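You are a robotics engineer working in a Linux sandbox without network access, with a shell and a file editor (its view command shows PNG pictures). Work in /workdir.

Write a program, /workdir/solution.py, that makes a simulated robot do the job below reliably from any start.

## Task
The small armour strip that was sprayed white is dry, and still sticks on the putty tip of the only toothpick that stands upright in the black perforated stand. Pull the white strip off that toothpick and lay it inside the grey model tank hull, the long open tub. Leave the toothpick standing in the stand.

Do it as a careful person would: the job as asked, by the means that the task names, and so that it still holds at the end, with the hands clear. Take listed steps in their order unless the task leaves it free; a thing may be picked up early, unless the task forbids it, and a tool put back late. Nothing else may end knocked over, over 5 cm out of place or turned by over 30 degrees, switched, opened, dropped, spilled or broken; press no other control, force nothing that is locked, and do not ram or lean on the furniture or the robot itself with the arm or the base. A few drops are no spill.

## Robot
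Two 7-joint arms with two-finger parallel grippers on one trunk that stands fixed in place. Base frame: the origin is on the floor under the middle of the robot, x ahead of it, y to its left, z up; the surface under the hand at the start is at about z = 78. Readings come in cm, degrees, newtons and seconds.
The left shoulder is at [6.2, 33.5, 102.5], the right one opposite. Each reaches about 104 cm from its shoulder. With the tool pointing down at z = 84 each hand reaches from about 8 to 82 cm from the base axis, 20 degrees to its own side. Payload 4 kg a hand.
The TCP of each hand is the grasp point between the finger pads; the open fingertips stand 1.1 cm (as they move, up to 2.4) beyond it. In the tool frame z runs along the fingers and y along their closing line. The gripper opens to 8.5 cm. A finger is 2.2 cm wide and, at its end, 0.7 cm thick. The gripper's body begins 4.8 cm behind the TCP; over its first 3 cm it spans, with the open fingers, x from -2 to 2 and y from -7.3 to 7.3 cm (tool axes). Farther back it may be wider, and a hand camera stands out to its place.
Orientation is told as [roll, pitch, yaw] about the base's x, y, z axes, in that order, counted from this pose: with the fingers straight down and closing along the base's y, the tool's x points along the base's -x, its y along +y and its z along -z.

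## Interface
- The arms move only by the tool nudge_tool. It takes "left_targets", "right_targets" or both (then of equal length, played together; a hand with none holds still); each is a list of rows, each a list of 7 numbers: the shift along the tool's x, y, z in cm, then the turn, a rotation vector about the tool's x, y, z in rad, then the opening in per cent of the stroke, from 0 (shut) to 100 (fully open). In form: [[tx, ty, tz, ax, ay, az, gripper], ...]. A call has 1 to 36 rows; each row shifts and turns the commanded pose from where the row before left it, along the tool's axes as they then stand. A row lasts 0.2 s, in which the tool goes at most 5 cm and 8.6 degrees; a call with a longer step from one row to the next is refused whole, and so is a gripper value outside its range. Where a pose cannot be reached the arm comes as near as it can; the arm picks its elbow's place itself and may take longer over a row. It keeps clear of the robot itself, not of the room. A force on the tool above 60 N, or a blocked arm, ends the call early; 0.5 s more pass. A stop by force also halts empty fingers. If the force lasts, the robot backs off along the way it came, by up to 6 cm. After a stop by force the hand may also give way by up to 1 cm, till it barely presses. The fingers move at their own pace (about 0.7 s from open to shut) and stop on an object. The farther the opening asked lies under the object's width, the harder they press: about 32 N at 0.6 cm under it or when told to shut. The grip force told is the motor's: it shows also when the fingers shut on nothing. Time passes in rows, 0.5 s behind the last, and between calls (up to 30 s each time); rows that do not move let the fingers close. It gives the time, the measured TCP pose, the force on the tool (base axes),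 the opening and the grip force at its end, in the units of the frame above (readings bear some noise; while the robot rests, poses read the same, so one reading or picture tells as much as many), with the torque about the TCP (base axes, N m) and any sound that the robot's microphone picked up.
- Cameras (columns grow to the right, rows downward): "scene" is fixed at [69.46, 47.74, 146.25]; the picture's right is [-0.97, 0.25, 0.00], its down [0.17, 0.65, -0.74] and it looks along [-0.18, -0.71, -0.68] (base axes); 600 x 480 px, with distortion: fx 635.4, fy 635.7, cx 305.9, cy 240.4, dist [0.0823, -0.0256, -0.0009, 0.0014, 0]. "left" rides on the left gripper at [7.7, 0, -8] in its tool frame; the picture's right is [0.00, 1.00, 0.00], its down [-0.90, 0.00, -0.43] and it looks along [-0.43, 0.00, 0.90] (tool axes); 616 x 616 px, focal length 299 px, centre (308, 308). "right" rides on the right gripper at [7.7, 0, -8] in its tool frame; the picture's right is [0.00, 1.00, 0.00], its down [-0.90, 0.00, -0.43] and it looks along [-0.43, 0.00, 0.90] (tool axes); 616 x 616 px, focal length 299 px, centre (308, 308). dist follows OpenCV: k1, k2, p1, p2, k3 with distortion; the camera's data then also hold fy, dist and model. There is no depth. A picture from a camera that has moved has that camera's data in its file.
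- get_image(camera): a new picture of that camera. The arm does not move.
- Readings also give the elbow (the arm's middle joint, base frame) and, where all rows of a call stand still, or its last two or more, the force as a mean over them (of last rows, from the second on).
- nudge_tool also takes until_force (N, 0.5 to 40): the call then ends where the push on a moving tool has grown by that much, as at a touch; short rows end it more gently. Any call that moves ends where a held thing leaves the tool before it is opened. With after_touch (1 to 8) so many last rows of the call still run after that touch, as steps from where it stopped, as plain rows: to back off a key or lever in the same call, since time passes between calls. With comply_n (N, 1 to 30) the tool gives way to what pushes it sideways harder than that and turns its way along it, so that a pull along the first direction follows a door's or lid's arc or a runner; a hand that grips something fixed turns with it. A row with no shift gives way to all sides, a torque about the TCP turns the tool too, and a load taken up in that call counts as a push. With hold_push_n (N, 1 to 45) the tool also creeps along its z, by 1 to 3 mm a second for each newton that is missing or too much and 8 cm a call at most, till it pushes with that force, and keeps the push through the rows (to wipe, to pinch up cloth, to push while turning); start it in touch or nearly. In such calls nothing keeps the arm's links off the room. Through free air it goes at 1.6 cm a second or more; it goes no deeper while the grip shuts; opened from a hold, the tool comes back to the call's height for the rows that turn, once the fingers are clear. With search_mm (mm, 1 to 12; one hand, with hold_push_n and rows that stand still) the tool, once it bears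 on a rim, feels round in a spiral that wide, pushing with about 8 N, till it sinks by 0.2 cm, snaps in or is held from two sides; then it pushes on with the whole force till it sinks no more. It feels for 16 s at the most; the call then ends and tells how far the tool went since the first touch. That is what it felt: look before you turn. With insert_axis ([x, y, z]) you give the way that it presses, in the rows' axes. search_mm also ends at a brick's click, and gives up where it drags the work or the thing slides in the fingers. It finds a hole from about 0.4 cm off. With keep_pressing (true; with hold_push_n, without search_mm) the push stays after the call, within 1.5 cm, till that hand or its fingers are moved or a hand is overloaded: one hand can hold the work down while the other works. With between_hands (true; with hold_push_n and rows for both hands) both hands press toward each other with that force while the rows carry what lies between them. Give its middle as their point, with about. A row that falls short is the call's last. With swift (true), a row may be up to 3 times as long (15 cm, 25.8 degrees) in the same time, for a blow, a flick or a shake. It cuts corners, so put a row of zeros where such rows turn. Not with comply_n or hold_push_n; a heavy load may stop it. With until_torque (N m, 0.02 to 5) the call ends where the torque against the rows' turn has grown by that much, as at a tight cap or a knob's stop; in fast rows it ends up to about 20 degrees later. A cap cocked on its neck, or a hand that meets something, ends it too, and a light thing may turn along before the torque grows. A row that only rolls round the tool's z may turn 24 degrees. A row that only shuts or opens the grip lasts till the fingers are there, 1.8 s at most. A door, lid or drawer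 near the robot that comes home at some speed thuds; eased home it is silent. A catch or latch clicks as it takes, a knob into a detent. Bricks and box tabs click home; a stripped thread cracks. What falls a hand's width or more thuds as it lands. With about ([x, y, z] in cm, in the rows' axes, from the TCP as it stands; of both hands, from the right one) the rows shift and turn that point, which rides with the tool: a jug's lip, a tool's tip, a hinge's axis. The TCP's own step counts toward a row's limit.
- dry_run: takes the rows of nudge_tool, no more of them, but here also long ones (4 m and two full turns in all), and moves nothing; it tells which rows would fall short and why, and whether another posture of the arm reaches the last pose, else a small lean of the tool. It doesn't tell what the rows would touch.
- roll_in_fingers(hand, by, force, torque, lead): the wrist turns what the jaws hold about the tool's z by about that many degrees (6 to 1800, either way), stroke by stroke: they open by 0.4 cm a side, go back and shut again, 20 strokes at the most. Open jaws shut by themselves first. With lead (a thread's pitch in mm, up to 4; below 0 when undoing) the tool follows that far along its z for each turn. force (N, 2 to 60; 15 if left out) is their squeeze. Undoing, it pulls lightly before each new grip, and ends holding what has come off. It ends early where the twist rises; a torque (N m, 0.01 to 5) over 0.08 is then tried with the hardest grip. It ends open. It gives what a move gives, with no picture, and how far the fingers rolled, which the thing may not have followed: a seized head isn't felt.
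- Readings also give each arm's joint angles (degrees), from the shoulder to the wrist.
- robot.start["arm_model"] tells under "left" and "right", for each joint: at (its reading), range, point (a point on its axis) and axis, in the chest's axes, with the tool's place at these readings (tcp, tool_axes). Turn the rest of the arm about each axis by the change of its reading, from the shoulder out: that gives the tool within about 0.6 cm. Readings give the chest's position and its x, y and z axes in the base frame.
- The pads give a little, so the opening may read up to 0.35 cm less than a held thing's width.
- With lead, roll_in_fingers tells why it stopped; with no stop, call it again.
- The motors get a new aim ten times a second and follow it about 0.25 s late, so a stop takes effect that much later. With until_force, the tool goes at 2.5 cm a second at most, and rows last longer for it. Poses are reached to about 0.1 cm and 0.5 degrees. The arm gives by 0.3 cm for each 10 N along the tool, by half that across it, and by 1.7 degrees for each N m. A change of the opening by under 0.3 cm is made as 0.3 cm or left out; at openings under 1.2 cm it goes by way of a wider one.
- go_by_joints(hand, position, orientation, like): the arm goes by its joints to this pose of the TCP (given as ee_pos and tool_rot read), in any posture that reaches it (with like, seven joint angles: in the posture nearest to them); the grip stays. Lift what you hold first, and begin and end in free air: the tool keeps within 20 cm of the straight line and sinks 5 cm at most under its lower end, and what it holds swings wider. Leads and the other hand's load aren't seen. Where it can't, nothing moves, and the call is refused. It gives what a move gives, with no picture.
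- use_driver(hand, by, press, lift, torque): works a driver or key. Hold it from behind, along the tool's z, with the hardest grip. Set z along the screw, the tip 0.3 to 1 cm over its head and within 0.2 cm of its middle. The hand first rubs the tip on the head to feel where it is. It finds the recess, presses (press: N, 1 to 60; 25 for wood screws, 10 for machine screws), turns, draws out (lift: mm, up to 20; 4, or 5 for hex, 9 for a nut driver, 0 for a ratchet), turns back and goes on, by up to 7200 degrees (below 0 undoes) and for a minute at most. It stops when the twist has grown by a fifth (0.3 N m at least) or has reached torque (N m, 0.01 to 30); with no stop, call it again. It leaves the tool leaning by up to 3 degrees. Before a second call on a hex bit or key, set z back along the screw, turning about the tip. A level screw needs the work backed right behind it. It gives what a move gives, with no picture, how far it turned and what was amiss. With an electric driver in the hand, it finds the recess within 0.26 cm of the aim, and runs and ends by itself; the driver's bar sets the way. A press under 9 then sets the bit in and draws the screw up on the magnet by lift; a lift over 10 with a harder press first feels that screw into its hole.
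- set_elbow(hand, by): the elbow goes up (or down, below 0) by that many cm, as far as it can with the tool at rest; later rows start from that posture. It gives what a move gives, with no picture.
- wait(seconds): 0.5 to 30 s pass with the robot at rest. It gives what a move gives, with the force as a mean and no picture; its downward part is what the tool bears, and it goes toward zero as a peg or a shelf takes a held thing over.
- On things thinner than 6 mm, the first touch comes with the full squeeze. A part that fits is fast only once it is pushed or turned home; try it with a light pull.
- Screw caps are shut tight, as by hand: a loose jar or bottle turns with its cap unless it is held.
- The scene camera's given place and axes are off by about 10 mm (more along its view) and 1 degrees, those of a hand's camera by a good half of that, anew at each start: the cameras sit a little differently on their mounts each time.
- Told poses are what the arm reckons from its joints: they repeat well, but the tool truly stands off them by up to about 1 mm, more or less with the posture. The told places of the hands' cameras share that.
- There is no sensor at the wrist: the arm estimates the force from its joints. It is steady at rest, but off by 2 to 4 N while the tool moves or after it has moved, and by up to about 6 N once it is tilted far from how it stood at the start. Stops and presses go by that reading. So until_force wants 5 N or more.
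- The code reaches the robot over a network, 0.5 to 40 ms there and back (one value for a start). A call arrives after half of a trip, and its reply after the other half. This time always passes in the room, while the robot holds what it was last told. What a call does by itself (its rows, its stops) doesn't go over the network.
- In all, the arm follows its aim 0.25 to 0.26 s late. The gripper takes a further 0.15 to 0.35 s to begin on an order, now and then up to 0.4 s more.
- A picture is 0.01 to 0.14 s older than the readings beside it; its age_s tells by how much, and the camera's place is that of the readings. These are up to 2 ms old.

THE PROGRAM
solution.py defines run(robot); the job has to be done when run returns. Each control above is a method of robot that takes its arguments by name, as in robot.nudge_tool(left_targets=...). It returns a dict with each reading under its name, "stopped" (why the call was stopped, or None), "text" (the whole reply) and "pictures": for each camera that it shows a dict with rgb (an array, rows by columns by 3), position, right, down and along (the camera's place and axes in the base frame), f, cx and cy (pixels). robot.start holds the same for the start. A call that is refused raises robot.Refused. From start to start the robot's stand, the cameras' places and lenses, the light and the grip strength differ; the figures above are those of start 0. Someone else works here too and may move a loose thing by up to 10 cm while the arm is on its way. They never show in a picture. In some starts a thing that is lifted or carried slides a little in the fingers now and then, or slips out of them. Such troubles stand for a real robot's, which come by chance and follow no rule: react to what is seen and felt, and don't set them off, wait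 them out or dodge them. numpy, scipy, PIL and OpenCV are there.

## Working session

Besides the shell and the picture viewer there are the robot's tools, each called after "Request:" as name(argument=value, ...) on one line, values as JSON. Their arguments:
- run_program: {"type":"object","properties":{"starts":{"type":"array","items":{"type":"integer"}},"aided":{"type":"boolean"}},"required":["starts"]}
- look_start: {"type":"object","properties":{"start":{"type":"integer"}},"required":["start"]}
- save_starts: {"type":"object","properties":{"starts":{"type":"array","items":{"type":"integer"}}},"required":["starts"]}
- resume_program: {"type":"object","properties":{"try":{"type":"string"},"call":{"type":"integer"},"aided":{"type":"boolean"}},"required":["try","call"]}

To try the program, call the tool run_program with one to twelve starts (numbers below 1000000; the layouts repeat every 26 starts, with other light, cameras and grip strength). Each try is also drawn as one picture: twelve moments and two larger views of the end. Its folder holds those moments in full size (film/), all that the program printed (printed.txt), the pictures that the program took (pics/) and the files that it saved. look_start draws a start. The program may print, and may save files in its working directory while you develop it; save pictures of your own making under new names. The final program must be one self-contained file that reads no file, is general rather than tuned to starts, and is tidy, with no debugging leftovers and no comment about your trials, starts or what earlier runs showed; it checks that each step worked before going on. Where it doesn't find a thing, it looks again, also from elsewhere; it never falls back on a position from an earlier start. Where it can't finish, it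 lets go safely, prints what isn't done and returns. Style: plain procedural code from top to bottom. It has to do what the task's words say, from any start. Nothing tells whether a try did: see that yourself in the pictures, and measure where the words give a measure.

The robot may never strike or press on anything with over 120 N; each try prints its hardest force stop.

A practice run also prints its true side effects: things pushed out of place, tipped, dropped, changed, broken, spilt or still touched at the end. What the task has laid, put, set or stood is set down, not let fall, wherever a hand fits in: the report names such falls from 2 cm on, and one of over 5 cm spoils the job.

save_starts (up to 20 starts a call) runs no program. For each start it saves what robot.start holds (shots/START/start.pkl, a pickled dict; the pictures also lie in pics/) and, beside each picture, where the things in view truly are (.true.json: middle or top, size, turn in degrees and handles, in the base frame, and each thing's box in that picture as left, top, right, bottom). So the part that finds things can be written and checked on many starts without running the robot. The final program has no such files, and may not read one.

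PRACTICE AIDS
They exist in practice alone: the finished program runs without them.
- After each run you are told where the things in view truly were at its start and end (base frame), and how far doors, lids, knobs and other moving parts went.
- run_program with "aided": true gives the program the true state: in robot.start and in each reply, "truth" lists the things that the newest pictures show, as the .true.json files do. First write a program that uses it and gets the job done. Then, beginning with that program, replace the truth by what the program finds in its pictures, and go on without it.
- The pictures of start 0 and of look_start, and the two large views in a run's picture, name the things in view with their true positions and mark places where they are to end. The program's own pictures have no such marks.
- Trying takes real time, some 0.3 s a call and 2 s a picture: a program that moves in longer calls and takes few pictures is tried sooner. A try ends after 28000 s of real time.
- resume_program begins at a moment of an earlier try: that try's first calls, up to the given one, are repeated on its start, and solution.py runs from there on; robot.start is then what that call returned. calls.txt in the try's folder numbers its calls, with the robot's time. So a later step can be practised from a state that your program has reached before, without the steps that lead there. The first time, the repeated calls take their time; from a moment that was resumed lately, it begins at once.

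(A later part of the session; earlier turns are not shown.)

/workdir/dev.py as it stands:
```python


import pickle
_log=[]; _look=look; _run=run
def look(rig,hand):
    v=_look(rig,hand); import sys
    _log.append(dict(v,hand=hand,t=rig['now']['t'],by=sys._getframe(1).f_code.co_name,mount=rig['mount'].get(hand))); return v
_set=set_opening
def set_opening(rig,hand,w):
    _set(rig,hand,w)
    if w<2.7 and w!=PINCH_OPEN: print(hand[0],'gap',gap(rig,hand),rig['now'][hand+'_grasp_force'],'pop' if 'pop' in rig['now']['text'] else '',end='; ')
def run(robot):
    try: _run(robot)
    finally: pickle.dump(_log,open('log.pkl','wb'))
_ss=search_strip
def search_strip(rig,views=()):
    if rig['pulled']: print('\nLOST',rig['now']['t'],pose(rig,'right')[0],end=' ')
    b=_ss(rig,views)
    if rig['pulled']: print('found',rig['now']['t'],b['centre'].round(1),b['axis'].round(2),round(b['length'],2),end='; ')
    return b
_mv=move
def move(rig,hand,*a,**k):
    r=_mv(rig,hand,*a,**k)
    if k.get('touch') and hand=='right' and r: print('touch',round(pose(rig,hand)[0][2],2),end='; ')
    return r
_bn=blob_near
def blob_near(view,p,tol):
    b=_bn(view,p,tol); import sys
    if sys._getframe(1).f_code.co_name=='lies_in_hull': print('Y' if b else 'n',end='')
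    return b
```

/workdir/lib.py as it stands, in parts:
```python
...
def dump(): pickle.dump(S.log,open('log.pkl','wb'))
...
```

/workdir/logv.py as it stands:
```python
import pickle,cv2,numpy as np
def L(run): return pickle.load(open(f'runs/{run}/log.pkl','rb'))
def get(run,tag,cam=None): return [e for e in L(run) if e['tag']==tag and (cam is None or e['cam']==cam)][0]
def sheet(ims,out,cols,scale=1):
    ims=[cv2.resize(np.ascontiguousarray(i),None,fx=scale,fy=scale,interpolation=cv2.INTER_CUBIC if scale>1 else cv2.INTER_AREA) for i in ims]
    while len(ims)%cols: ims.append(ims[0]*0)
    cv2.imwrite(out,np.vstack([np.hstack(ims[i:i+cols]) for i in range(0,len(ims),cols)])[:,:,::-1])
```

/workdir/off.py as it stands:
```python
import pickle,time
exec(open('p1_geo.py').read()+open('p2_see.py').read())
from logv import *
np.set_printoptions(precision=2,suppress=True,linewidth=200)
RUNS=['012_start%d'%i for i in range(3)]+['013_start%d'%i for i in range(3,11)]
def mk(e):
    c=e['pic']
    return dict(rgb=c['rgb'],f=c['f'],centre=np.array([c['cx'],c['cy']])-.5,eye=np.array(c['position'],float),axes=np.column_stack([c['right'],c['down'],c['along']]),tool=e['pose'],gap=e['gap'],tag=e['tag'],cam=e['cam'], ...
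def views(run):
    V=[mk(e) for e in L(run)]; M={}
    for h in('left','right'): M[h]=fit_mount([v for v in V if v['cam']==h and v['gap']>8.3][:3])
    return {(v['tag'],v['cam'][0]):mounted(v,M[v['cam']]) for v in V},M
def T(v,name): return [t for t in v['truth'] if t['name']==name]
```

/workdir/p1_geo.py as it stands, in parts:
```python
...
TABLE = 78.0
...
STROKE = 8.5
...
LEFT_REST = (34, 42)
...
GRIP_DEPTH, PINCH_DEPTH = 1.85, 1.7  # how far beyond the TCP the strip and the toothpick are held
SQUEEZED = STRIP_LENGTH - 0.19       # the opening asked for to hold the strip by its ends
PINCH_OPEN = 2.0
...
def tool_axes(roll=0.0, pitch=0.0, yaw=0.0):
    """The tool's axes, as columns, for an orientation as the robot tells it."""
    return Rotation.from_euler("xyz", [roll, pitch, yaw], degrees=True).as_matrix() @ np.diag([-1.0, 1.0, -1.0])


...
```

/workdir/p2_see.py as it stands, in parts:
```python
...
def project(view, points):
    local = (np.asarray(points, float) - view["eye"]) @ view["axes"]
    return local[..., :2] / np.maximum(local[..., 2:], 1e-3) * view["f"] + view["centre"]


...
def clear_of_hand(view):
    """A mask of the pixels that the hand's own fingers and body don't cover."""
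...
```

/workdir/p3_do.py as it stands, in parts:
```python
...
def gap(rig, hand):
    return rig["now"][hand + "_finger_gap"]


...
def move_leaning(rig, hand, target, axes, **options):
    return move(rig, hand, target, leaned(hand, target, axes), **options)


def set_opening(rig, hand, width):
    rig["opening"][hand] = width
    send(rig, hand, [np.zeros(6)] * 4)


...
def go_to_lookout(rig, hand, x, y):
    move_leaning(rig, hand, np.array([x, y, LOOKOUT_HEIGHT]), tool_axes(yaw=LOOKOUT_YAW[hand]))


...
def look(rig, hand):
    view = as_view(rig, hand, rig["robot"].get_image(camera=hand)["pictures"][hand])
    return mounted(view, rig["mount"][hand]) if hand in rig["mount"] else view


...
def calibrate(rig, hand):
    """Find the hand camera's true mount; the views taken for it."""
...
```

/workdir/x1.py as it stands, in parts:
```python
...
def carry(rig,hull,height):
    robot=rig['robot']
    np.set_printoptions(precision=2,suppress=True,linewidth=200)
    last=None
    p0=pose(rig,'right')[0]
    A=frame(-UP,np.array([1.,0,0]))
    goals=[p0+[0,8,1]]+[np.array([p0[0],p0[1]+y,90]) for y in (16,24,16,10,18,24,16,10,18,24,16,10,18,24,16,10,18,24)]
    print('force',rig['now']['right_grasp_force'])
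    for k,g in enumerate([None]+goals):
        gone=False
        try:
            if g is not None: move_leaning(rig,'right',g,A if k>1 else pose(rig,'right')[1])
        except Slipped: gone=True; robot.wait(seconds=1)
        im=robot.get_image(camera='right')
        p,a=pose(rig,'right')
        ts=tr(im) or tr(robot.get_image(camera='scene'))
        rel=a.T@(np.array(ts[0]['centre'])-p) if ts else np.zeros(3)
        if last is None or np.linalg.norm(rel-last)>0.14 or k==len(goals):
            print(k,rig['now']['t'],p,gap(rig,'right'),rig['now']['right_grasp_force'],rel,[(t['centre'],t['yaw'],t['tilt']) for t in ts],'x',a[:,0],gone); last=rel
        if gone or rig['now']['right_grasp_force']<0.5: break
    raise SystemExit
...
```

Request:
run_program(starts=[17,11,9,6], aided=true)

```text
start 17: the program ran to its end; ended at 77 s after 54 calls; force stops 0; side effects: none; picture: runs/025_start17/film.png
truly, at the start (base frame, cm): toothpick with putty middle [69.5, -16.9, 81.3], turned -10.0 degrees; airbrush trigger middle [55.5, 0.4, 92.0], turned to -0.0 degrees (shut 0.0, open 22.0); airbrush middle [54.1, -0.5, 90.8], turned -134.0 degrees; airbrush needle stop middle [49.5, -5.5, 93.9], turned to 0.0 degrees (shut 0.0, open 270.0); model stowage box middle [51.0, 25.0, 79.0], turned -80.0 degrees; model tank hull middle [63.0, 17.4, 79.6], turned -90.0 degrees; mixing cup middle [59.0, 28.5, 80.0], turned -90.0 degrees; toothpick with putty middle [59.9, 6.1, 78.3], turned 59.0 degrees; paint jar cap middle [67.0, 29.5, 82.6], turned -98.0 degrees; small bent armour plate middle [62.4, 4.1, 78.5], turned 59.0 degrees; long side armour plate middle [50.3, 31.9, 78.2], turned -84.0 degrees; mixing cup middle [58.0, 34.5,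 80.0], turned -90.0 degrees; braided air hose middle [52.3, -28.0, 79.9]; paint jar middle [67.0, 29.5, 80.5], turned -98.0 degrees; airbrush holder middle [52.7, -3.6, 85.2], turned -90.0 degrees; paint jar cap middle [68.2, 35.3, 82.6], turned -86.0 degrees
truly, at the end (base frame, cm): toothpick with putty middle [69.4, -16.9, 81.3], turned -10.0 degrees; airbrush trigger middle [55.5, 0.4, 91.9], turned to -0.0 degrees (shut 0.0, open 22.0); airbrush middle [54.1, -0.5, 90.8], turned -134.0 degrees; small bent armour plate middle [62.4, 4.1, 78.5], turned 59.0 degrees; toothpick with putty middle [59.9, 6.1, 78.3], turned 59.0 degrees; perforated parts stand middle [66.9, -14.3, 79.2], turned -90.0 degrees; airbrush needle stop middle [49.5, -5.5, 93.9], turned to 0.0 degrees (shut 0.0, open 270.0); airbrush holder middle [52.7, -3.6, 85.2], turned -90.0 degrees; turntable platter middle [84.2, -0.5, 79.9], turned to 0.0 degrees (shut 0.0, open 360.0); painted armour strip middle [50.8, -3.1, 79.1], turned 64.0 degrees; painting turntable middle [84.2, -0.5, 78.7], turned -90.0 degrees; model tank hull middle [63.0, 17.4, 79.6], turned -90.0 degrees; airbrush cup lid middle [58.0, -17.5, 78.5], turned -90.0 degrees; toothpick middle [83.7, 17.6, 78.6], turned -4.0 degrees; toothpick middle [84.2, 17.5, 78.6], turned -4.0 degrees; toothpick middle [84.7, 17.5, 78.6], turned -4.0 degrees
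truly, parts that move: airbrush trigger turns from 0 (shut) to 22 (open) degrees: -0 at the start, -0 to -0 on the way, -0 at the end; airbrush needle stop turns from 0 (shut) to 270 (open) degrees: 0 at the start, 0 to 0 on the way, 0 at the end; pressure knob turns from 0 (shut) to 300 (open) degrees: 150 at the start, 150 to 150 on the way, 150 at the end; compressor switch turns from -12 (shut) to 12 (open) degrees: 12 at the start, 12 to 12 on the way, 12 at the end; turntable platter turns from 0 (shut) to 360 (open) degrees: 0 at the start, 0 to 0 on the way, 0 at the end; extractor switch turns from -12 (shut) to 12 (open) degrees: -12 at the start, -12 to -12 on the way, -12 at the end
force 16.7
0 66.3 [ 67.22 -17.2   88.66] 2.75 16.7 [-0.03 -0.06  1.86] [([67.7, -16.3, 87.1], -10.0, 13)] x [-0.01  0.86  0.51] False
6 75.9 [67.31  0.51 89.94] 2.61 0.0 [-17.09   3.99   9.76] [([50.8, -3.1, 79.1], 64.0, 40)] x [ 1.   -0.01  0.06] True

start 11: the program ran to its end; ended at 72 s after 46 calls; force stops 0; side effects: none; picture: runs/025_start11/film.png
truly, at the start (base frame, cm): toothpick with putty middle [69.5, -16.9, 81.3], turned -10.0 degrees; airbrush trigger middle [55.5, 0.4, 92.0], turned to -0.0 degrees (shut 0.0, open 22.0); airbrush middle [54.1, -0.5, 90.8], turned -134.0 degrees; airbrush needle stop middle [49.5, -5.5, 93.9], turned to 0.0 degrees (shut 0.0, open 270.0); model stowage box middle [51.0, 25.0, 79.0], turned -80.0 degrees; model tank hull middle [63.0, 17.4, 79.6], turned -90.0 degrees; mixing cup middle [59.0, 28.5, 80.0], turned -90.0 degrees; toothpick with putty middle [59.9, 6.1, 78.3], turned 59.0 degrees; paint jar cap middle [67.0, 29.5, 82.6], turned -98.0 degrees; small bent armour plate middle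 [62.4, 4.1, 78.5], turned 59.0 degrees; long side armour plate middle [50.3, 31.9, 78.2], turned -84.0 degrees; mixing cup middle [58.0, 34.5, 80.0], turned -90.0 degrees; paint jar middle [67.0, 29.5, 80.5], turned -98.0 degrees; airbrush holder middle [52.7, -3.6, 85.2], turned -90.0 degrees; paint jar cap middle [68.2, 35.3, 82.6], turned -86.0 degrees; paint jar middle [68.2, 35.3, 80.5], turned -86.0 degrees
truly, at the end (base frame, cm): toothpick with putty middle [69.5, -16.9, 81.3], turned -10.0 degrees; painted armour strip middle [65.8, -0.9, 78.2], turned -97.0 degrees; airbrush trigger middle [55.5, 0.4, 92.0], turned to -0.0 degrees (shut 0.0, open 22.0); airbrush middle [54.1, -0.5, 90.8], turned -134.0 degrees; small bent armour plate middle [62.4, 4.1, 78.5], turned 59.0 degrees; toothpick with putty middle [59.9, 6.1, 78.3], turned 59.0 degrees; perforated parts stand middle [67.0, -14.4, 79.2], turned -90.0 degrees; airbrush needle stop middle [49.5, -5.5, 93.9], turned to 0.0 degrees (shut 0.0, open 270.0); airbrush holder middle [52.7, -3.6, 85.2], turned -90.0 degrees; turntable platter middle [84.2, -0.5, 79.9], turned to 0.0 degrees (shut 0.0, open 360.0); painting turntable middle [84.2, -0.5, 78.7], turned -90.0 degrees; airbrush cup lid middle [58.0, -17.5, 78.5], turned -90.0 degrees; model tank hull middle [63.0, 17.4, 79.6], turned -90.0 degrees; toothpick middle [83.7, 17.6, 78.6], turned -4.0 degrees; toothpick middle [84.2, 17.5, 78.6], turned -4.0 degrees; toothpick middle [84.7, 17.5, 78.6], turned -4.0 degrees
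truly, parts that move: airbrush trigger turns from 0 (shut) to 22 (open) degrees: -0 at the start, -0 to -0 on the way, -0 at the end; airbrush needle stop turns from 0 (shut) to 270 (open) degrees: 0 at the start, 0 to 0 on the way, 0 at the end; pressure knob turns from 0 (shut) to 300 (open) degrees: 150 at the start, 150 to 150 on the way, 150 at the end; turntable platter turns from 0 (shut) to 360 (open) degrees: 0 at the start, 0 to 0 on the way, 0 at the end
force 17.5
0 66.0 [ 67.18 -17.29  88.72] 2.76 17.5 [0.03 0.06 1.92] [([67.8, -16.3, 87.2], -10.0, 12)] x [-0.01  0.85  0.53] False
2 71.0 [67.18 -1.2  90.  ] 2.84 2.0 [-1.75 -0.07 11.75] [([65.8, -0.9, 78.2], -97.0, 118)] x [ 1.   -0.    0.03] True

start 9: the program ran to its end; ended at 89 s after 70 calls; force stops 0; side effects: none; picture: runs/025_start9/film.png
truly, at the start (base frame, cm): toothpick with putty middle [74.5, -21.9, 81.3], turned -10.0 degrees; airbrush needle stop middle [54.5, -10.5, 93.9], turned to 0.0 degrees (shut 0.0, open 270.0); airbrush trigger middle [60.5, -4.7, 92.0], turned to -0.0 degrees (shut 0.0, open 22.0); airbrush middle [59.1, -5.5, 90.8], turned -134.0 degrees; model stowage box middle [56.0, 20.0, 79.0], turned -80.0 degrees; braided air hose middle [57.3, -33.0, 79.9]; long side armour plate middle [55.3, 26.9, 78.2], turned -84.0 degrees; mixing cup middle [64.0, 23.5, 80.0], turned -90.0 degrees; mixing cup middle [63.0, 29.5, 80.0], turned -90.0 degrees; model tank hull middle [68.0, 12.4, 79.6], turned -90.0 degrees; short side armour plate middle [56.3, 34.7, 78.2], turned -98.0 degrees; airbrush cup lid middle [63.0, -22.5, 78.5], turned -90.0 degrees; toothpick with putty middle [64.9, 1.1, 78.3], turned 59.0 degrees; paint jar cap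 middle [72.0, 24.5, 82.6], turned -98.0 degrees; airbrush holder middle [57.7, -8.6, 85.2], turned -90.0 degrees; small bent armour plate middle [67.4, -0.9, 78.5], turned 59.0 degrees
truly, at the end (base frame, cm): toothpick with putty middle [74.5, -21.8, 81.3], turned -14.0 degrees; airbrush trigger middle [60.5, -4.7, 92.0], turned to -0.0 degrees (shut 0.0, open 22.0); airbrush middle [59.1, -5.5, 90.8], turned -134.0 degrees; small bent armour plate middle [67.4, -0.9, 78.5], turned 59.0 degrees; toothpick with putty middle [64.9, 1.1, 78.3], turned 59.0 degrees; painted armour strip middle [81.6, -6.5, 78.2], turned -127.0 degrees; perforated parts stand middle [72.0, -19.3, 79.2], turned -90.0 degrees; airbrush needle stop middle [54.5, -10.5, 93.9], turned to 0.0 degrees (shut 0.0, open 270.0); airbrush holder middle [57.7, -8.6, 85.2], turned -90.0 degrees; turntable platter middle [89.2, -5.5, 79.9], turned to 0.0 degrees (shut 0.0, open 360.0); painting turntable middle [89.2, -5.5, 78.7], turned -90.0 degrees; model tank hull middle [68.0, 12.4, 79.6], turned -90.0 degrees; airbrush cup lid middle [63.0, -22.5, 78.5], turned -90.0 degrees; toothpick middle [88.7, 12.6, 78.6], turned -4.0 degrees; toothpick middle [89.2, 12.5, 78.6], turned -4.0 degrees; toothpick middle [89.7, 12.5, 78.6], turned -4.0 degrees
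truly, parts that move: airbrush needle stop turns from 0 (shut) to 270 (open) degrees: 0 at the start, 0 to 0 on the way, 0 at the end; airbrush trigger turns from 0 (shut) to 22 (open) degrees: -0 at the start, -0 to -0 on the way, -0 at the end; pressure knob turns from 0 (shut) to 300 (open) degrees: 150 at the start, 150 to 150 on the way, 150 at the end; turntable platter turns from 0 (shut) to 360 (open) degrees: 0 at the start, 0 to 0 on the way, 0 at the end; extractor switch turns from -12 (shut) to 12 (open) degrees: -12 at the start, -12 to -12 on the way, -12 at the end
force 17.3
0 66.8 [ 72.31 -22.12  88.67] 2.75 17.3 [ 0.01 -0.02  1.8 ] [([72.8, -21.2, 87.2], -10.0, 12)] x [0.03 0.85 0.53] False
14 87.9 [72.32 -4.08 90.01] 3.59 0.1 [ 7.69  3.07 12.76] [([81.6, -6.5, 78.2], -127.0, 40)] x [ 0.99 -0.01  0.13] True

start 6: the program ran to its end; ended at 70 s after 44 calls; force stops 0; side effects: none; picture: runs/025_start6/film.png
truly, at the start (base frame, cm): toothpick with putty middle [74.5, -21.9, 81.3], turned -10.0 degrees; model stowage box middle [56.0, 20.0, 79.0], turned -80.0 degrees; airbrush trigger middle [60.5, -4.7, 92.0], turned to -0.0 degrees (shut 0.0, open 22.0); long side armour plate middle [55.3, 26.9, 78.2], turned -84.0 degrees; airbrush middle [59.1, -5.5, 90.8], turned -134.0 degrees; mixing cup middle [64.0, 23.5, 80.0], turned -90.0 degrees; airbrush needle stop middle [54.5, -10.5, 93.9], turned to 0.0 degrees (shut 0.0, open 270.0); mixing cup middle [63.0, 29.5, 80.0], turned -90.0 degrees; paint jar cap middle [72.0, 24.5, 82.6], turned -98.0 degrees; model tank hull middle [68.0, 12.4, 79.6], turned -90.0 degrees; short side armour plate middle [56.3, 34.7, 78.2], turned -98.0 degrees; paint jar middle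 [72.0, 24.5, 80.5], turned -98.0 degrees; mixing cup middle [64.5, 35.5, 80.0], turned -90.0 degrees; braided air hose middle [57.3, -33.0, 79.9]; paint jar cap middle [73.2, 30.3, 82.6], turned -86.0 degrees; toothpick with putty middle [64.9, 1.1, 78.3], turned 59.0 degrees
truly, at the end (base frame, cm): toothpick with putty middle [74.5, -21.8, 81.3], turned -11.0 degrees; painted armour strip middle [70.9, -14.0, 79.4], turned 18.0 degrees; perforated parts stand middle [72.0, -19.3, 79.2], turned -90.0 degrees; airbrush trigger middle [60.5, -4.7, 92.0], turned to -0.0 degrees (shut 0.0, open 22.0); airbrush middle [59.1, -5.5, 90.8], turned -134.0 degrees; airbrush cup lid middle [63.0, -22.5, 78.5], turned -90.0 degrees; small bent armour plate middle [67.4, -0.9, 78.5], turned 59.0 degrees; airbrush needle stop middle [54.5, -10.5, 93.9], turned to 0.0 degrees (shut 0.0, open 270.0); airbrush holder middle [57.7, -8.6, 85.2], turned -90.0 degrees; toothpick with putty middle [64.9, 1.1, 78.3], turned 59.0 degrees; spray-out pot middle [73.0, -33.0, 82.3], turned -90.0 degrees; turntable platter middle [89.2, -5.5, 79.9], turned to 0.0 degrees (shut 0.0, open 360.0); painting turntable middle [89.2, -5.5, 78.7], turned -90.0 degrees; cleaner bottle cap middle [85.0, -33.5, 88.9], turned -82.0 degrees; cleaner bottle middle [85.0, -33.5, 83.7], turned -82.0 degrees; cement brush middle [90.4, -29.0, 78.5], turned 93.0 degrees
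truly, parts that move: airbrush trigger turns from 0 (shut) to 22 (open) degrees: -0 at the start, -0 to -0 on the way, -0 at the end; airbrush needle stop turns from 0 (shut) to 270 (open) degrees: 0 at the start, 0 to 0 on the way, 0 at the end; pressure knob turns from 0 (shut) to 300 (open) degrees: 150 at the start, 150 to 150 on the way, 150 at the end; turntable platter turns from 0 (shut) to 360 (open) degrees: 0 at the start, 0 to 0 on the way, 0 at the end; extractor switch turns from -12 (shut) to 12 (open) degrees: -12 at the start, -12 to -12 on the way, -12 at the end
force 17.9
0 66.9 [ 72.34 -22.1   88.61] 2.76 17.9 [ 0.02 -0.04  1.73] [([72.8, -21.2, 87.2], -10.0, 13)] x [-0.    0.85  0.53] False
1 68.3 [ 72.32 -14.12  89.65] 2.59 0.0 [-5.3  -3.88  8.  ] [([70.9, -14.0, 79.4], 18.0, 40)] x [-0.    0.85  0.53] True
```

```bash
cd /workdir && sed -i 's/SQUEEZED = STRIP_LENGTH - 0.19 /SQUEEZED = STRIP_LENGTH - 0.47 /' p1_geo.py && python - <<'EOF'
s=open('x1.py').read()
s=s.replace("    print('force',rig['now']['right_grasp_force'])\n","    print('force',rig['now']['right_grasp_force'],gap(rig,'right'))\n    set_opening(rig,'right',gap(rig,'right')-0.07)\n")
s=s.replace("<0.5: break","<0.25: print('nil',gap(rig,'right')); break")
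open('x1.py','w').write(s)
EOF
cat p1_geo.py p2_see.py p3_do.py x1.py > solution.py
```

```text
(no output)
```

Request:
run_program(starts=[17,11,9,6,1], aided=true)

```text
start 17: the program ran to its end; ended at 69 s after 42 calls; force stops 0; side effects: none; picture: runs/026_start17/film.png
truly, at the start (base frame, cm): toothpick with putty middle [69.5, -16.9, 81.3], turned -10.0 degrees; airbrush trigger middle [55.5, 0.4, 92.0], turned to -0.0 degrees (shut 0.0, open 22.0); airbrush middle [54.1, -0.5, 90.8], turned -134.0 degrees; airbrush needle stop middle [49.5, -5.5, 93.9], turned to 0.0 degrees (shut 0.0, open 270.0); model stowage box middle [51.0, 25.0, 79.0], turned -80.0 degrees; model tank hull middle [63.0, 17.4, 79.6], turned -90.0 degrees; mixing cup middle [59.0, 28.5, 80.0], turned -90.0 degrees; toothpick with putty middle [59.9, 6.1, 78.3], turned 59.0 degrees; paint jar cap middle [67.0, 29.5, 82.6], turned -98.0 degrees; small bent armour plate middle [62.4, 4.1, 78.5], turned 59.0 degrees; long side armour plate middle [50.3, 31.9, 78.2], turned -84.0 degrees; mixing cup middle [58.0, 34.5, 80.0], turned -90.0 degrees; braided air hose middle [52.3, -28.0, 79.9]; paint jar middle [67.0, 29.5, 80.5], turned -98.0 degrees; airbrush holder middle [52.7, -3.6, 85.2], turned -90.0 degrees; paint jar cap middle [68.2, 35.3, 82.6], turned -86.0 degrees
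truly, at the end (base frame, cm): toothpick with putty middle [69.5, -17.4, 81.3], turned -13.0 degrees; perforated parts stand middle [67.0, -14.4, 79.2], turned -90.0 degrees; painted armour strip middle [70.9, -13.2, 79.7], turned -93.0 degrees; spray-out pot middle [68.0, -28.0, 82.3], turned -90.0 degrees; airbrush cup lid middle [58.0, -17.5, 78.5], turned -90.0 degrees; cleaner bottle cap middle [80.0, -28.5, 88.9], turned -82.0 degrees; cleaner bottle middle [80.0, -28.5, 83.7], turned -82.0 degrees; braided air hose middle [52.3, -28.0, 79.9]; airbrush trigger middle [55.5, 0.4, 92.0], turned to -0.0 degrees (shut 0.0, open 22.0); airbrush middle [54.1, -0.5, 90.8], turned -134.0 degrees; cement brush middle [85.4, -24.0, 78.5], turned 93.0 degrees; airbrush holder middle [52.7, -3.6, 85.2], turned -90.0 degrees; paint brush middle [87.4, -24.0, 78.5], turned 90.0 degrees; small bent armour plate middle [62.4, 4.1, 78.5], turned 59.0 degrees; turntable platter middle [84.2, -0.5, 79.9], turned to 0.0 degrees (shut 0.0, open 360.0); extractor switch middle [91.0, -21.8, 80.2], turned to -12.0 degrees (shut -12.0, open 12.0)
truly, parts that move: airbrush trigger turns from 0 (shut) to 22 (open) degrees: -0 at the start, -0 to -0 on the way, -0 at the end; airbrush needle stop turns from 0 (shut) to 270 (open) degrees: 0 at the start, 0 to 0 on the way, 0 at the end; pressure knob turns from 0 (shut) to 300 (open) degrees: 150 at the start, 150 to 150 on the way, 150 at the end; compressor switch turns from -12 (shut) to 12 (open) degrees: 12 at the start, 12 to 12 on the way, 12 at the end; turntable platter turns from 0 (shut) to 360 (open) degrees: 0 at the start, 0 to 0 on the way, 0 at the end; extractor switch turns from -12 (shut) to 12 (open) degrees: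 -12 at the start, -12 to -12 on the way, -12 at the end
force 18.0 2.75
0 68.8 [ 67.39 -17.17  88.61] 2.64 0.1 [-1.25  0.56 10.28] [([70.9, -13.2, 79.7], -93.0, 147)] x [-0.01  0.86  0.52] False
nil 2.64

start 11: the program ran to its end; ended at 69 s after 42 calls; force stops 0; side effects: none; picture: runs/026_start11/film.png
truly, at the start (base frame, cm): toothpick with putty middle [69.5, -16.9, 81.3], turned -10.0 degrees; airbrush trigger middle [55.5, 0.4, 92.0], turned to -0.0 degrees (shut 0.0, open 22.0); airbrush middle [54.1, -0.5, 90.8], turned -134.0 degrees; airbrush needle stop middle [49.5, -5.5, 93.9], turned to 0.0 degrees (shut 0.0, open 270.0); model stowage box middle [51.0, 25.0, 79.0], turned -80.0 degrees; model tank hull middle [63.0, 17.4, 79.6], turned -90.0 degrees; mixing cup middle [59.0, 28.5, 80.0], turned -90.0 degrees; toothpick with putty middle [59.9, 6.1, 78.3], turned 59.0 degrees; paint jar cap middle [67.0, 29.5, 82.6], turned -98.0 degrees; small bent armour plate middle [62.4, 4.1, 78.5], turned 59.0 degrees; long side armour plate middle [50.3, 31.9, 78.2], turned -84.0 degrees; mixing cup middle [58.0, 34.5, 80.0], turned -90.0 degrees; paint jar middle [67.0, 29.5, 80.5], turned -98.0 degrees; airbrush holder middle [52.7, -3.6, 85.2], turned -90.0 degrees; paint jar cap middle [68.2, 35.3, 82.6], turned -86.0 degrees; paint jar middle [68.2, 35.3, 80.5], turned -86.0 degrees
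truly, at the end (base frame, cm): toothpick with putty middle [70.4, -17.6, 81.3], turned 2.0 degrees; painted armour strip middle [67.3, -17.2, 79.7], turned 150.0 degrees; perforated parts stand middle [67.0, -14.3, 79.2], turned -91.0 degrees; spray-out pot middle [68.0, -28.0, 82.3], turned -90.0 degrees; airbrush cup lid middle [58.0, -17.5, 78.5], turned -90.0 degrees; cleaner bottle cap middle [80.0, -28.5, 88.9], turned -82.0 degrees; cleaner bottle middle [80.0, -28.5, 83.7], turned -82.0 degrees; braided air hose middle [52.3, -28.0, 79.9]; airbrush trigger middle [55.5, 0.4, 92.0], turned to -0.0 degrees (shut 0.0, open 22.0); airbrush middle [54.1, -0.5, 90.8], turned -134.0 degrees; cement brush middle [85.4, -24.0, 78.5], turned 93.0 degrees; airbrush needle stop middle [49.5, -5.5, 93.9], turned to 0.0 degrees (shut 0.0, open 270.0); airbrush holder middle [52.7, -3.6, 85.2], turned -90.0 degrees; paint brush middle [87.4, -24.0, 78.5], turned 90.0 degrees; small bent armour plate middle [62.4, 4.1, 78.5], turned 59.0 degrees; turntable platter middle [84.2, -0.5, 79.9], turned to 0.0 degrees (shut 0.0, open 360.0)
truly, parts that move: airbrush trigger turns from 0 (shut) to 22 (open) degrees: -0 at the start, -0 to -0 on the way, -0 at the end; airbrush needle stop turns from 0 (shut) to 270 (open) degrees: 0 at the start, 0 to 0 on the way, 0 at the end; pressure knob turns from 0 (shut) to 300 (open) degrees: 150 at the start, 150 to 150 on the way, 150 at the end; turntable platter turns from 0 (shut) to 360 (open) degrees: 0 at the start, 0 to 0 on the way, 0 at the end
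force 18.7 2.76
0 68.6 [ 67.23 -17.32  88.66] 2.68 0.0 [-4.57 -2.06  7.43] [([67.3, -17.2, 79.7], 150.0, 147)] x [0.01 0.85 0.52] False
nil 2.68

start 9: the program ran to its end; ended at 69 s after 42 calls; force stops 0; side effects: none; picture: runs/026_start9/film.png
truly, at the start (base frame, cm): toothpick with putty middle [74.5, -21.9, 81.3], turned -10.0 degrees; airbrush needle stop middle [54.5, -10.5, 93.9], turned to 0.0 degrees (shut 0.0, open 270.0); airbrush trigger middle [60.5, -4.7, 92.0], turned to -0.0 degrees (shut 0.0, open 22.0); airbrush middle [59.1, -5.5, 90.8], turned -134.0 degrees; model stowage box middle [56.0, 20.0, 79.0], turned -80.0 degrees; braided air hose middle [57.3, -33.0, 79.9]; long side armour plate middle [55.3, 26.9, 78.2], turned -84.0 degrees; mixing cup middle [64.0, 23.5, 80.0], turned -90.0 degrees; mixing cup middle [63.0, 29.5, 80.0], turned -90.0 degrees; model tank hull middle [68.0, 12.4, 79.6], turned -90.0 degrees; short side armour plate middle [56.3, 34.7, 78.2], turned -98.0 degrees; airbrush cup lid middle [63.0, -22.5, 78.5], turned -90.0 degrees; toothpick with putty middle [64.9, 1.1, 78.3], turned 59.0 degrees; paint jar cap middle [72.0, 24.5, 82.6], turned -98.0 degrees; airbrush holder middle [57.7, -8.6, 85.2], turned -90.0 degrees; small bent armour plate middle [67.4, -0.9, 78.5], turned 59.0 degrees
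truly, at the end (base frame, cm): toothpick with putty middle [74.4, -22.4, 81.3], turned -12.0 degrees; painted armour strip middle [71.0, -20.9, 79.4], turned 62.0 degrees; perforated parts stand middle [72.0, -19.3, 79.2], turned -90.0 degrees; spray-out pot middle [73.0, -33.0, 82.3], turned -90.0 degrees; airbrush cup lid middle [63.0, -22.5, 78.5], turned -90.0 degrees; cleaner bottle middle [85.0, -33.5, 83.7], turned -82.0 degrees; braided air hose middle [57.3, -33.0, 79.9]; airbrush trigger middle [60.5, -4.7, 92.0], turned to -0.0 degrees (shut 0.0, open 22.0); airbrush middle [59.1, -5.5, 90.8], turned -134.0 degrees; cement brush middle [90.4, -29.0, 78.5], turned 93.0 degrees; airbrush needle stop middle [54.5, -10.5, 93.9], turned to 0.0 degrees (shut 0.0, open 270.0); airbrush holder middle [57.7, -8.6, 85.2], turned -90.0 degrees; paint brush middle [92.4, -29.0, 78.5], turned 90.0 degrees; small bent armour plate middle [67.4, -0.9, 78.5], turned 59.0 degrees; turntable platter middle [89.2, -5.5, 79.9], turned to 0.0 degrees (shut 0.0, open 360.0); extractor switch middle [96.0, -26.8, 80.2], turned to -12.0 degrees (shut -12.0, open 12.0)
truly, parts that move: airbrush needle stop turns from 0 (shut) to 270 (open) degrees: 0 at the start, 0 to 0 on the way, 0 at the end; airbrush trigger turns from 0 (shut) to 22 (open) degrees: -0 at the start, -0 to -0 on the way, -0 at the end; pressure knob turns from 0 (shut) to 300 (open) degrees: 150 at the start, 150 to 150 on the way, 150 at the end; turntable platter turns from 0 (shut) to 360 (open) degrees: 0 at the start, 0 to 0 on the way, 0 at the end; extractor switch turns from -12 (shut) to 12 (open) degrees: -12 at the start, -12 to -12 on the way, -12 at the end
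force 18.6 2.75
0 69.2 [ 72.44 -22.15  88.63] 2.65 0.1 [-3.86 -3.68  7.77] [([71.0, -20.9, 79.4], 62.0, 118)] x [0.02 0.85 0.53] False
nil 2.65

start 6: the program ran to its end; ended at 68 s after 42 calls; force stops 0; side effects: none; picture: runs/026_start6/film.png
truly, at the start (base frame, cm): toothpick with putty middle [74.5, -21.9, 81.3], turned -10.0 degrees; model stowage box middle [56.0, 20.0, 79.0], turned -80.0 degrees; airbrush trigger middle [60.5, -4.7, 92.0], turned to -0.0 degrees (shut 0.0, open 22.0); long side armour plate middle [55.3, 26.9, 78.2], turned -84.0 degrees; airbrush middle [59.1, -5.5, 90.8], turned -134.0 degrees; mixing cup middle [64.0, 23.5, 80.0], turned -90.0 degrees; airbrush needle stop middle [54.5, -10.5, 93.9], turned to 0.0 degrees (shut 0.0, open 270.0); mixing cup middle [63.0, 29.5, 80.0], turned -90.0 degrees; paint jar cap middle [72.0, 24.5, 82.6], turned -98.0 degrees; model tank hull middle [68.0, 12.4, 79.6], turned -90.0 degrees; short side armour plate middle [56.3, 34.7, 78.2], turned -98.0 degrees; paint jar middle [72.0, 24.5, 80.5], turned -98.0 degrees; mixing cup middle [64.5, 35.5, 80.0], turned -90.0 degrees; braided air hose middle [57.3, -33.0, 79.9]; paint jar cap middle [73.2, 30.3, 82.6], turned -86.0 degrees; toothpick with putty middle [64.9, 1.1, 78.3], turned 59.0 degrees
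truly, at the end (base frame, cm): toothpick with putty middle [75.0, -21.6, 81.3], turned -10.0 degrees; painted armour strip middle [73.1, -24.7, 79.4], turned -22.0 degrees; perforated parts stand middle [72.0, -19.4, 79.2], turned -90.0 degrees; spray-out pot middle [73.0, -33.0, 82.3], turned -90.0 degrees; airbrush cup lid middle [63.0, -22.5, 78.5], turned -90.0 degrees; cleaner bottle cap middle [85.0, -33.5, 88.9], turned -82.0 degrees; cleaner bottle middle [85.0, -33.5, 83.7], turned -82.0 degrees; braided air hose middle [57.3, -33.0, 79.9]; airbrush trigger middle [60.5, -4.7, 92.0], turned to -0.0 degrees (shut 0.0, open 22.0); airbrush middle [59.1, -5.5, 90.8], turned -134.0 degrees; cement brush middle [90.4, -29.0, 78.5], turned 93.0 degrees; airbrush needle stop middle [54.5, -10.5, 93.9], turned to 0.0 degrees (shut 0.0, open 270.0); airbrush holder middle [57.7, -8.6, 85.2], turned -90.0 degrees; paint brush middle [92.4, -29.0, 78.5], turned 90.0 degrees; small bent armour plate middle [67.4, -0.9, 78.5], turned 59.0 degrees; plastic test spoon middle [73.3, -44.9, 78.4], turned 2.0 degrees
truly, parts that move: airbrush trigger turns from 0 (shut) to 22 (open) degrees: -0 at the start, -0 to -0 on the way, -0 at the end; airbrush needle stop turns from 0 (shut) to 270 (open) degrees: 0 at the start, 0 to 0 on the way, 0 at the end; pressure knob turns from 0 (shut) to 300 (open) degrees: 150 at the start, 150 to 150 on the way, 150 at the end; turntable platter turns from 0 (shut) to 360 (open) degrees: 0 at the start, 0 to 0 on the way, 0 at the end; extractor switch turns from -12 (shut) to 12 (open) degrees: -12 at the start, -12 to -12 on the way, -12 at the end
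force 18.1 2.76
0 68.3 [ 72.26 -22.08  88.74] 2.68 0.0 [-7.11 -1.    6.58] [([73.1, -24.7, 79.4], -22.0, 40)] x [0.01 0.85 0.52] False
nil 2.68

start 1: the program ran to its end; ended at 69 s after 42 calls; force stops 0; side effects: none; picture: runs/026_start1/film.png
truly, at the start (base frame, cm): toothpick with putty middle [74.5, -16.9, 81.3], turned -10.0 degrees; airbrush trigger middle [60.5, 0.4, 92.0], turned to -0.0 degrees (shut 0.0, open 22.0); airbrush middle [59.1, -0.5, 90.8], turned -134.0 degrees; airbrush needle stop middle [54.5, -5.5, 93.9], turned to 0.0 degrees (shut 0.0, open 270.0); model stowage box middle [56.0, 25.0, 79.0], turned -80.0 degrees; mixing cup middle [64.0, 28.5, 80.0], turned -90.0 degrees; long side armour plate middle [55.3, 31.9, 78.2], turned -84.0 degrees; model tank hull middle [68.0, 17.4, 79.6], turned -90.0 degrees; toothpick with putty middle [64.9, 6.1, 78.3], turned 59.0 degrees; mixing cup middle [63.0, 34.5, 80.0], turned -90.0 degrees; paint jar cap middle [72.0, 29.5, 82.6], turned -98.0 degrees; small bent armour plate middle [67.4, 4.1, 78.5], turned 59.0 degrees; paint jar middle [72.0, 29.5, 80.5], turned -98.0 degrees; airbrush holder middle [57.7, -3.5, 85.2], turned -90.0 degrees; short side armour plate middle [56.3, 39.7, 78.2], turned -98.0 degrees; paint jar cap middle [73.2, 35.3, 82.6], turned -86.0 degrees
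truly, at the end (base frame, cm): toothpick with putty middle [75.0, -17.6, 81.3], turned 0.0 degrees; painted armour strip middle [70.0, -18.8, 79.4], turned -153.0 degrees; perforated parts stand middle [72.0, -14.3, 79.2], turned -90.0 degrees; spray-out pot middle [73.0, -28.0, 82.3], turned -90.0 degrees; airbrush cup lid middle [63.0, -17.5, 78.5], turned -90.0 degrees; cleaner bottle cap middle [85.0, -28.5, 88.9], turned -82.0 degrees; cleaner bottle middle [85.0, -28.5, 83.7], turned -82.0 degrees; braided air hose middle [57.3, -28.0, 79.9]; airbrush trigger middle [60.5, 0.4, 92.0], turned to -0.0 degrees (shut 0.0, open 22.0); airbrush middle [59.1, -0.5, 90.8], turned -134.0 degrees; cement brush middle [90.4, -24.0, 78.5], turned 93.0 degrees; airbrush needle stop middle [54.5, -5.5, 93.9], turned to 0.0 degrees (shut 0.0, open 270.0); airbrush holder middle [57.7, -3.5, 85.2], turned -90.0 degrees; paint brush middle [92.4, -24.0, 78.5], turned 90.0 degrees; small bent armour plate middle [67.4, 4.1, 78.5], turned 59.0 degrees; turntable platter middle [89.2, -0.5, 79.9], turned to 0.0 degrees (shut 0.0, open 360.0)
truly, parts that move: airbrush trigger turns from 0 (shut) to 22 (open) degrees: -0 at the start, -0 to -0 on the way, -0 at the end; airbrush needle stop turns from 0 (shut) to 270 (open) degrees: 0 at the start, 0 to 0 on the way, 0 at the end; pressure knob turns from 0 (shut) to 300 (open) degrees: 150 at the start, 150 to 150 on the way, 150 at the end; turntable platter turns from 0 (shut) to 360 (open) degrees: 0 at the start, 0 to 0 on the way, 0 at the end; extractor switch turns from -12 (shut) to 12 (open) degrees: -12 at the start, -12 to -12 on the way, -12 at the end
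force 18.7 2.75
0 69.4 [ 72.24 -17.21  88.61] 2.67 0.1 [-6.01 -4.38  6.08] [([70.0, -18.8, 79.4], -153.0, 40)] x [-0.02  0.86  0.51] False
nil 2.67
```

```bash
cd /workdir && sed -i 's/SQUEEZED = STRIP_LENGTH - 0.47 /SQUEEZED = STRIP_LENGTH - 0.33 /' p1_geo.py && cat > x4.py <<'EOF'

def run(robot):
    rig = {"robot": robot, "now": robot.start, "opening": {"left": STROKE, "right": STROKE}, "mount": {}, "first views": []}
    go_to_lookout(rig,'left',*LEFT_REST)
    calibrate(rig,'right')
    for i,x in enumerate((44,53,62,71)):
        for y in (-36,-27,-18,-9,0,9)[::1 if i%2==0 else -1]:
            move_leaning(rig,'right',np.array([x,y,103.]),tool_axes(yaw=-90)); look(rig,'right')
    pickle.dump(_log,open('log.pkl','wb'))
EOF
cat p1_geo.py p2_see.py p3_do.py dev.py x4.py > solution.py
```

```text
(no output)
```

Request:
run_program(starts=[9,11], aided=true)

```text
start 9: the program ran to its end; ended at 45 s after 53 calls; force stops 0; side effects: none; picture: runs/027_start9/film.png
truly, at the start (base frame, cm): toothpick with putty middle [74.5, -21.9, 81.3], turned -10.0 degrees; airbrush needle stop middle [54.5, -10.5, 93.9], turned to 0.0 degrees (shut 0.0, open 270.0); airbrush trigger middle [60.5, -4.7, 92.0], turned to -0.0 degrees (shut 0.0, open 22.0); airbrush middle [59.1, -5.5, 90.8], turned -134.0 degrees; model stowage box middle [56.0, 20.0, 79.0], turned -80.0 degrees; braided air hose middle [57.3, -33.0, 79.9]; long side armour plate middle [55.3, 26.9, 78.2], turned -84.0 degrees; mixing cup middle [64.0, 23.5, 80.0], turned -90.0 degrees; mixing cup middle [63.0, 29.5, 80.0], turned -90.0 degrees; model tank hull middle [68.0, 12.4, 79.6], turned -90.0 degrees; short side armour plate middle [56.3, 34.7, 78.2], turned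 -98.0 degrees; airbrush cup lid middle [63.0, -22.5, 78.5], turned -90.0 degrees; toothpick with putty middle [64.9, 1.1, 78.3], turned 59.0 degrees; paint jar cap middle [72.0, 24.5, 82.6], turned -98.0 degrees; airbrush holder middle [57.7, -8.6, 85.2], turned -90.0 degrees; small bent armour plate middle [67.4, -0.9, 78.5], turned 59.0 degrees
truly, at the end (base frame, cm): toothpick with putty middle [74.5, -21.9, 81.3], turned -10.0 degrees; cleaner bottle cap middle [85.0, -33.5, 88.9], turned -82.0 degrees; spray-out pot middle [73.0, -33.0, 82.3], turned -90.0 degrees; painted armour strip middle [73.4, -21.6, 84.3], turned -10.0 degrees; cleaner bottle middle [85.0, -33.5, 83.7], turned -82.0 degrees; plastic test spoon middle [73.3, -44.9, 78.4], turned 2.0 degrees; shaker cup middle [89.0, -44.0, 84.7], slid to -0.0 (shut 0.0, open 0.4); braided air hose middle [57.3, -33.0, 79.9]; plastic test spoon middle [73.3, -49.9, 78.4], turned -2.0 degrees; airbrush cup lid middle [63.0, -22.5, 78.5], turned -90.0 degrees; perforated parts stand middle [72.0, -19.4, 79.2], turned -90.0 degrees; paint shaker middle [89.0, -44.0, 80.9], turned -90.0 degrees; pressure knob middle [64.5, -63.0, 91.6], turned to 150.0 degrees (shut 0.0, open 300.0); air compressor middle [78.2, -63.8, 94.2], turned -90.0 degrees; airbrush needle stop middle [54.5, -10.5, 93.9], turned to 0.0 degrees (shut 0.0, open 270.0); cement brush middle [90.4, -29.0, 78.5], turned 93.0 degrees
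truly, parts that move: airbrush needle stop turns from 0 (shut) to 270 (open) degrees: 0 at the start, 0 to 0 on the way, 0 at the end; airbrush trigger turns from 0 (shut) to 22 (open) degrees: -0 at the start, -0 to -0 on the way, -0 at the end; pressure knob turns from 0 (shut) to 300 (open) degrees: 150 at the start, 150 to 150 on the way, 150 at the end; shaker cup slides from 0 (shut) to 4 (open) mm: -0 at the start, -0 to -0 on the way, -0 at the end; turntable platter turns from 0 (shut) to 360 (open) degrees: 0 at the start, 0 to 0 on the way, 0 at the end

start 11: the program ran to its end; ended at 45 s after 53 calls; force stops 0; side effects: none; picture: runs/027_start11/film.png
truly, at the start (base frame, cm): toothpick with putty middle [69.5, -16.9, 81.3], turned -10.0 degrees; airbrush trigger middle [55.5, 0.4, 92.0], turned to -0.0 degrees (shut 0.0, open 22.0); airbrush middle [54.1, -0.5, 90.8], turned -134.0 degrees; airbrush needle stop middle [49.5, -5.5, 93.9], turned to 0.0 degrees (shut 0.0, open 270.0); model stowage box middle [51.0, 25.0, 79.0], turned -80.0 degrees; model tank hull middle [63.0, 17.4, 79.6], turned -90.0 degrees; mixing cup middle [59.0, 28.5, 80.0], turned -90.0 degrees; toothpick with putty middle [59.9, 6.1, 78.3], turned 59.0 degrees; paint jar cap middle [67.0, 29.5, 82.6], turned -98.0 degrees; small bent armour plate middle [62.4, 4.1, 78.5], turned 59.0 degrees; long side armour plate middle [50.3, 31.9, 78.2], turned -84.0 degrees; mixing cup middle [58.0, 34.5, 80.0], turned -90.0 degrees; paint jar middle [67.0, 29.5, 80.5], turned -98.0 degrees; airbrush holder middle [52.7, -3.6, 85.2], turned -90.0 degrees; paint jar cap middle [68.2, 35.3, 82.6], turned -86.0 degrees; paint jar middle [68.2, 35.3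, 80.5], turned -86.0 degrees
truly, at the end (base frame, cm): toothpick with putty middle [69.5, -16.9, 81.3], turned -10.0 degrees; cleaner bottle cap middle [80.0, -28.5, 88.9], turned -82.0 degrees; shaker cup middle [84.0, -39.0, 84.7], slid to -0.0 (shut 0.0, open 0.4); cleaner bottle middle [80.0, -28.5, 83.7], turned -82.0 degrees; spray-out pot middle [68.0, -28.0, 82.3], turned -90.0 degrees; plastic test spoon middle [68.3, -39.9, 78.4], turned 2.0 degrees; air compressor middle [73.2, -58.8, 94.2], turned -90.0 degrees; paint shaker middle [84.0, -39.0, 80.9], turned -90.0 degrees; plastic test spoon middle [68.3, -44.9, 78.4], turned -2.0 degrees; painted armour strip middle [68.4, -16.6, 84.3], turned -10.0 degrees; pressure knob middle [59.5, -58.0, 91.6], turned to 150.0 degrees (shut 0.0, open 300.0); braided air hose middle [52.3, -28.0, 79.9]; cement brush middle [85.4, -24.0, 78.5], turned 93.0 degrees; paint brush middle [87.4, -24.0, 78.5], turned 90.0 degrees; perforated parts stand middle [67.0, -14.4, 79.2], turned -90.0 degrees; clogged filter middle [93.1, -15.0, 91.0], turned -90.0 degrees
truly, parts that move: airbrush trigger turns from 0 (shut) to 22 (open) degrees: -0 at the start, -0 to -0 on the way, -0 at the end; airbrush needle stop turns from 0 (shut) to 270 (open) degrees: 0 at the start, 0 to 0 on the way, 0 at the end; pressure knob turns from 0 (shut) to 300 (open) degrees: 150 at the start, 150 to 150 on the way, 150 at the end; shaker cup slides from 0 (shut) to 4 (open) mm: -0 at the start, -0 to -0 on the way, -0 at the end; turntable platter turns from 0 (shut) to 360 (open) degrees: 0 at the start, 0 to 0 on the way, 0 at the end; extractor switch turns from -12 (shut) to 12 (open) degrees: -12 at the start, -12 to -12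 on the way, -12 at the end
```

```bash
cd /workdir && cat > vox.py <<'EOF'
exec(open('/workdir/off.py').read())
from scipy.ndimage import label
def tall_things(views, around, radius=17.0, step=0.6, thr=0.3, share=0.8):
    offsets = np.arange(-radius, radius, step)
    grid = np.stack(np.meshgrid(around[0] + offsets, around[1] + offsets, np.arange(TABLE + 4, 100, step)), -1)
    wide = np.arange(-2.2 * radius, 2.2 * radius, 0.25)
    floor = np.stack(np.meshgrid(around[0] + wide, around[1] + wide, TABLE + 0.5), -1)[:, :, 0]
    tops = []
    for view in views:
        pixels = project(view, floor).astype(np.float32)
        top = cv2.remap(np.log(cv2.GaussianBlur(view["rgb"], (0, 0), 0.8) + np.float32(20)), pixels, None, cv2.INTER_LINEAR)
        top[cv2.remap(clear_of_hand(view), pixels, None, cv2.INTER_NEAREST) == 0] = np.nan
        tops.append(top)
    import warnings; warnings.simplefilter('ignore')
    usual = np.nanmedian(tops, 0)
    votes, count = np.zeros(grid.shape[:3]), np.zeros(grid.shape[:3])
    masks=[]
    for view, top in zip(views, tops):
        blue = top[..., 2] - top[..., 0] > 0.45
        differs = (abs(top - usual).max(2) > thr) & ~blue
        differs = cv2.dilate(differs.astype(np.uint8), np.ones((3, 3), np.uint8))
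        masks.append(differs)
        eye = view["eye"]
        behind = eye[:2] + (grid[..., :2] - eye[:2]) * (eye[2] - TABLE - 0.5) / (eye[2] - grid[..., 2:])
        cell = ((behind - around[:2] - wide[0]) / 0.25)[..., ::-1].transpose(3, 0, 1, 2)
        votes += map_coordinates(differs, cell, order=0)
        count += map_coordinates(np.isfinite(top[..., 0]).astype(np.uint8), cell, order=0)
    return grid[(count >= 3) & (votes >= share * count)], usual, masks
def draw(pts,usual,around,radius=17.0):
    im=(np.exp(np.nan_to_num(usual,nan=3))-20).clip(0,255).astype(np.uint8)
    im=cv2.resize(im,None,fx=3,fy=3)
    for p in pts[np.argsort(pts[:,2])]:
        q=((p[:2]-around[:2]+2.2*radius)/0.25*3).astype(int)
        c=cv2.applyColorMap(np.array([[int((p[2]-80)/20*255)]],np.uint8),cv2.COLORMAP_HOT)[0,0][::-1]
        cv2.circle(im,tuple(map(int,q)),3,tuple(map(int,c)),-1)
    n=im.shape[0]; k=int(n*0.22)
    return im[k:n-k,k:n-k][::-1]
if __name__=='__main__':
    ims=[]
    for run in('027_start9','027_start11'):
        V=[v for v in L(run) if v['by']=='run']
        for around in([58,-8],[70,-24],[68,8],[48,-25]):
            around=np.array(around,float)
            near=sorted(V,key=lambda v:np.linalg.norm(v['eye'][:2]-around-[0,4]))[:6]
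            t=time.time(); pts,usual,masks=tall_things(near,around); print(len(pts),time.time()-t)
            ims.append(draw(pts,usual,around))
    sheet(ims,'m1.png',4,0.95)
EOF
python vox.py
```

```text
1179 0.23943686485290527
2360 0.21797680854797363
807 0.2308518886566162
866 0.21751880645751953
1007 0.22141289710998535
3129 0.2152087688446045
518 0.21061134338378906
1468 0.19610166549682617
```

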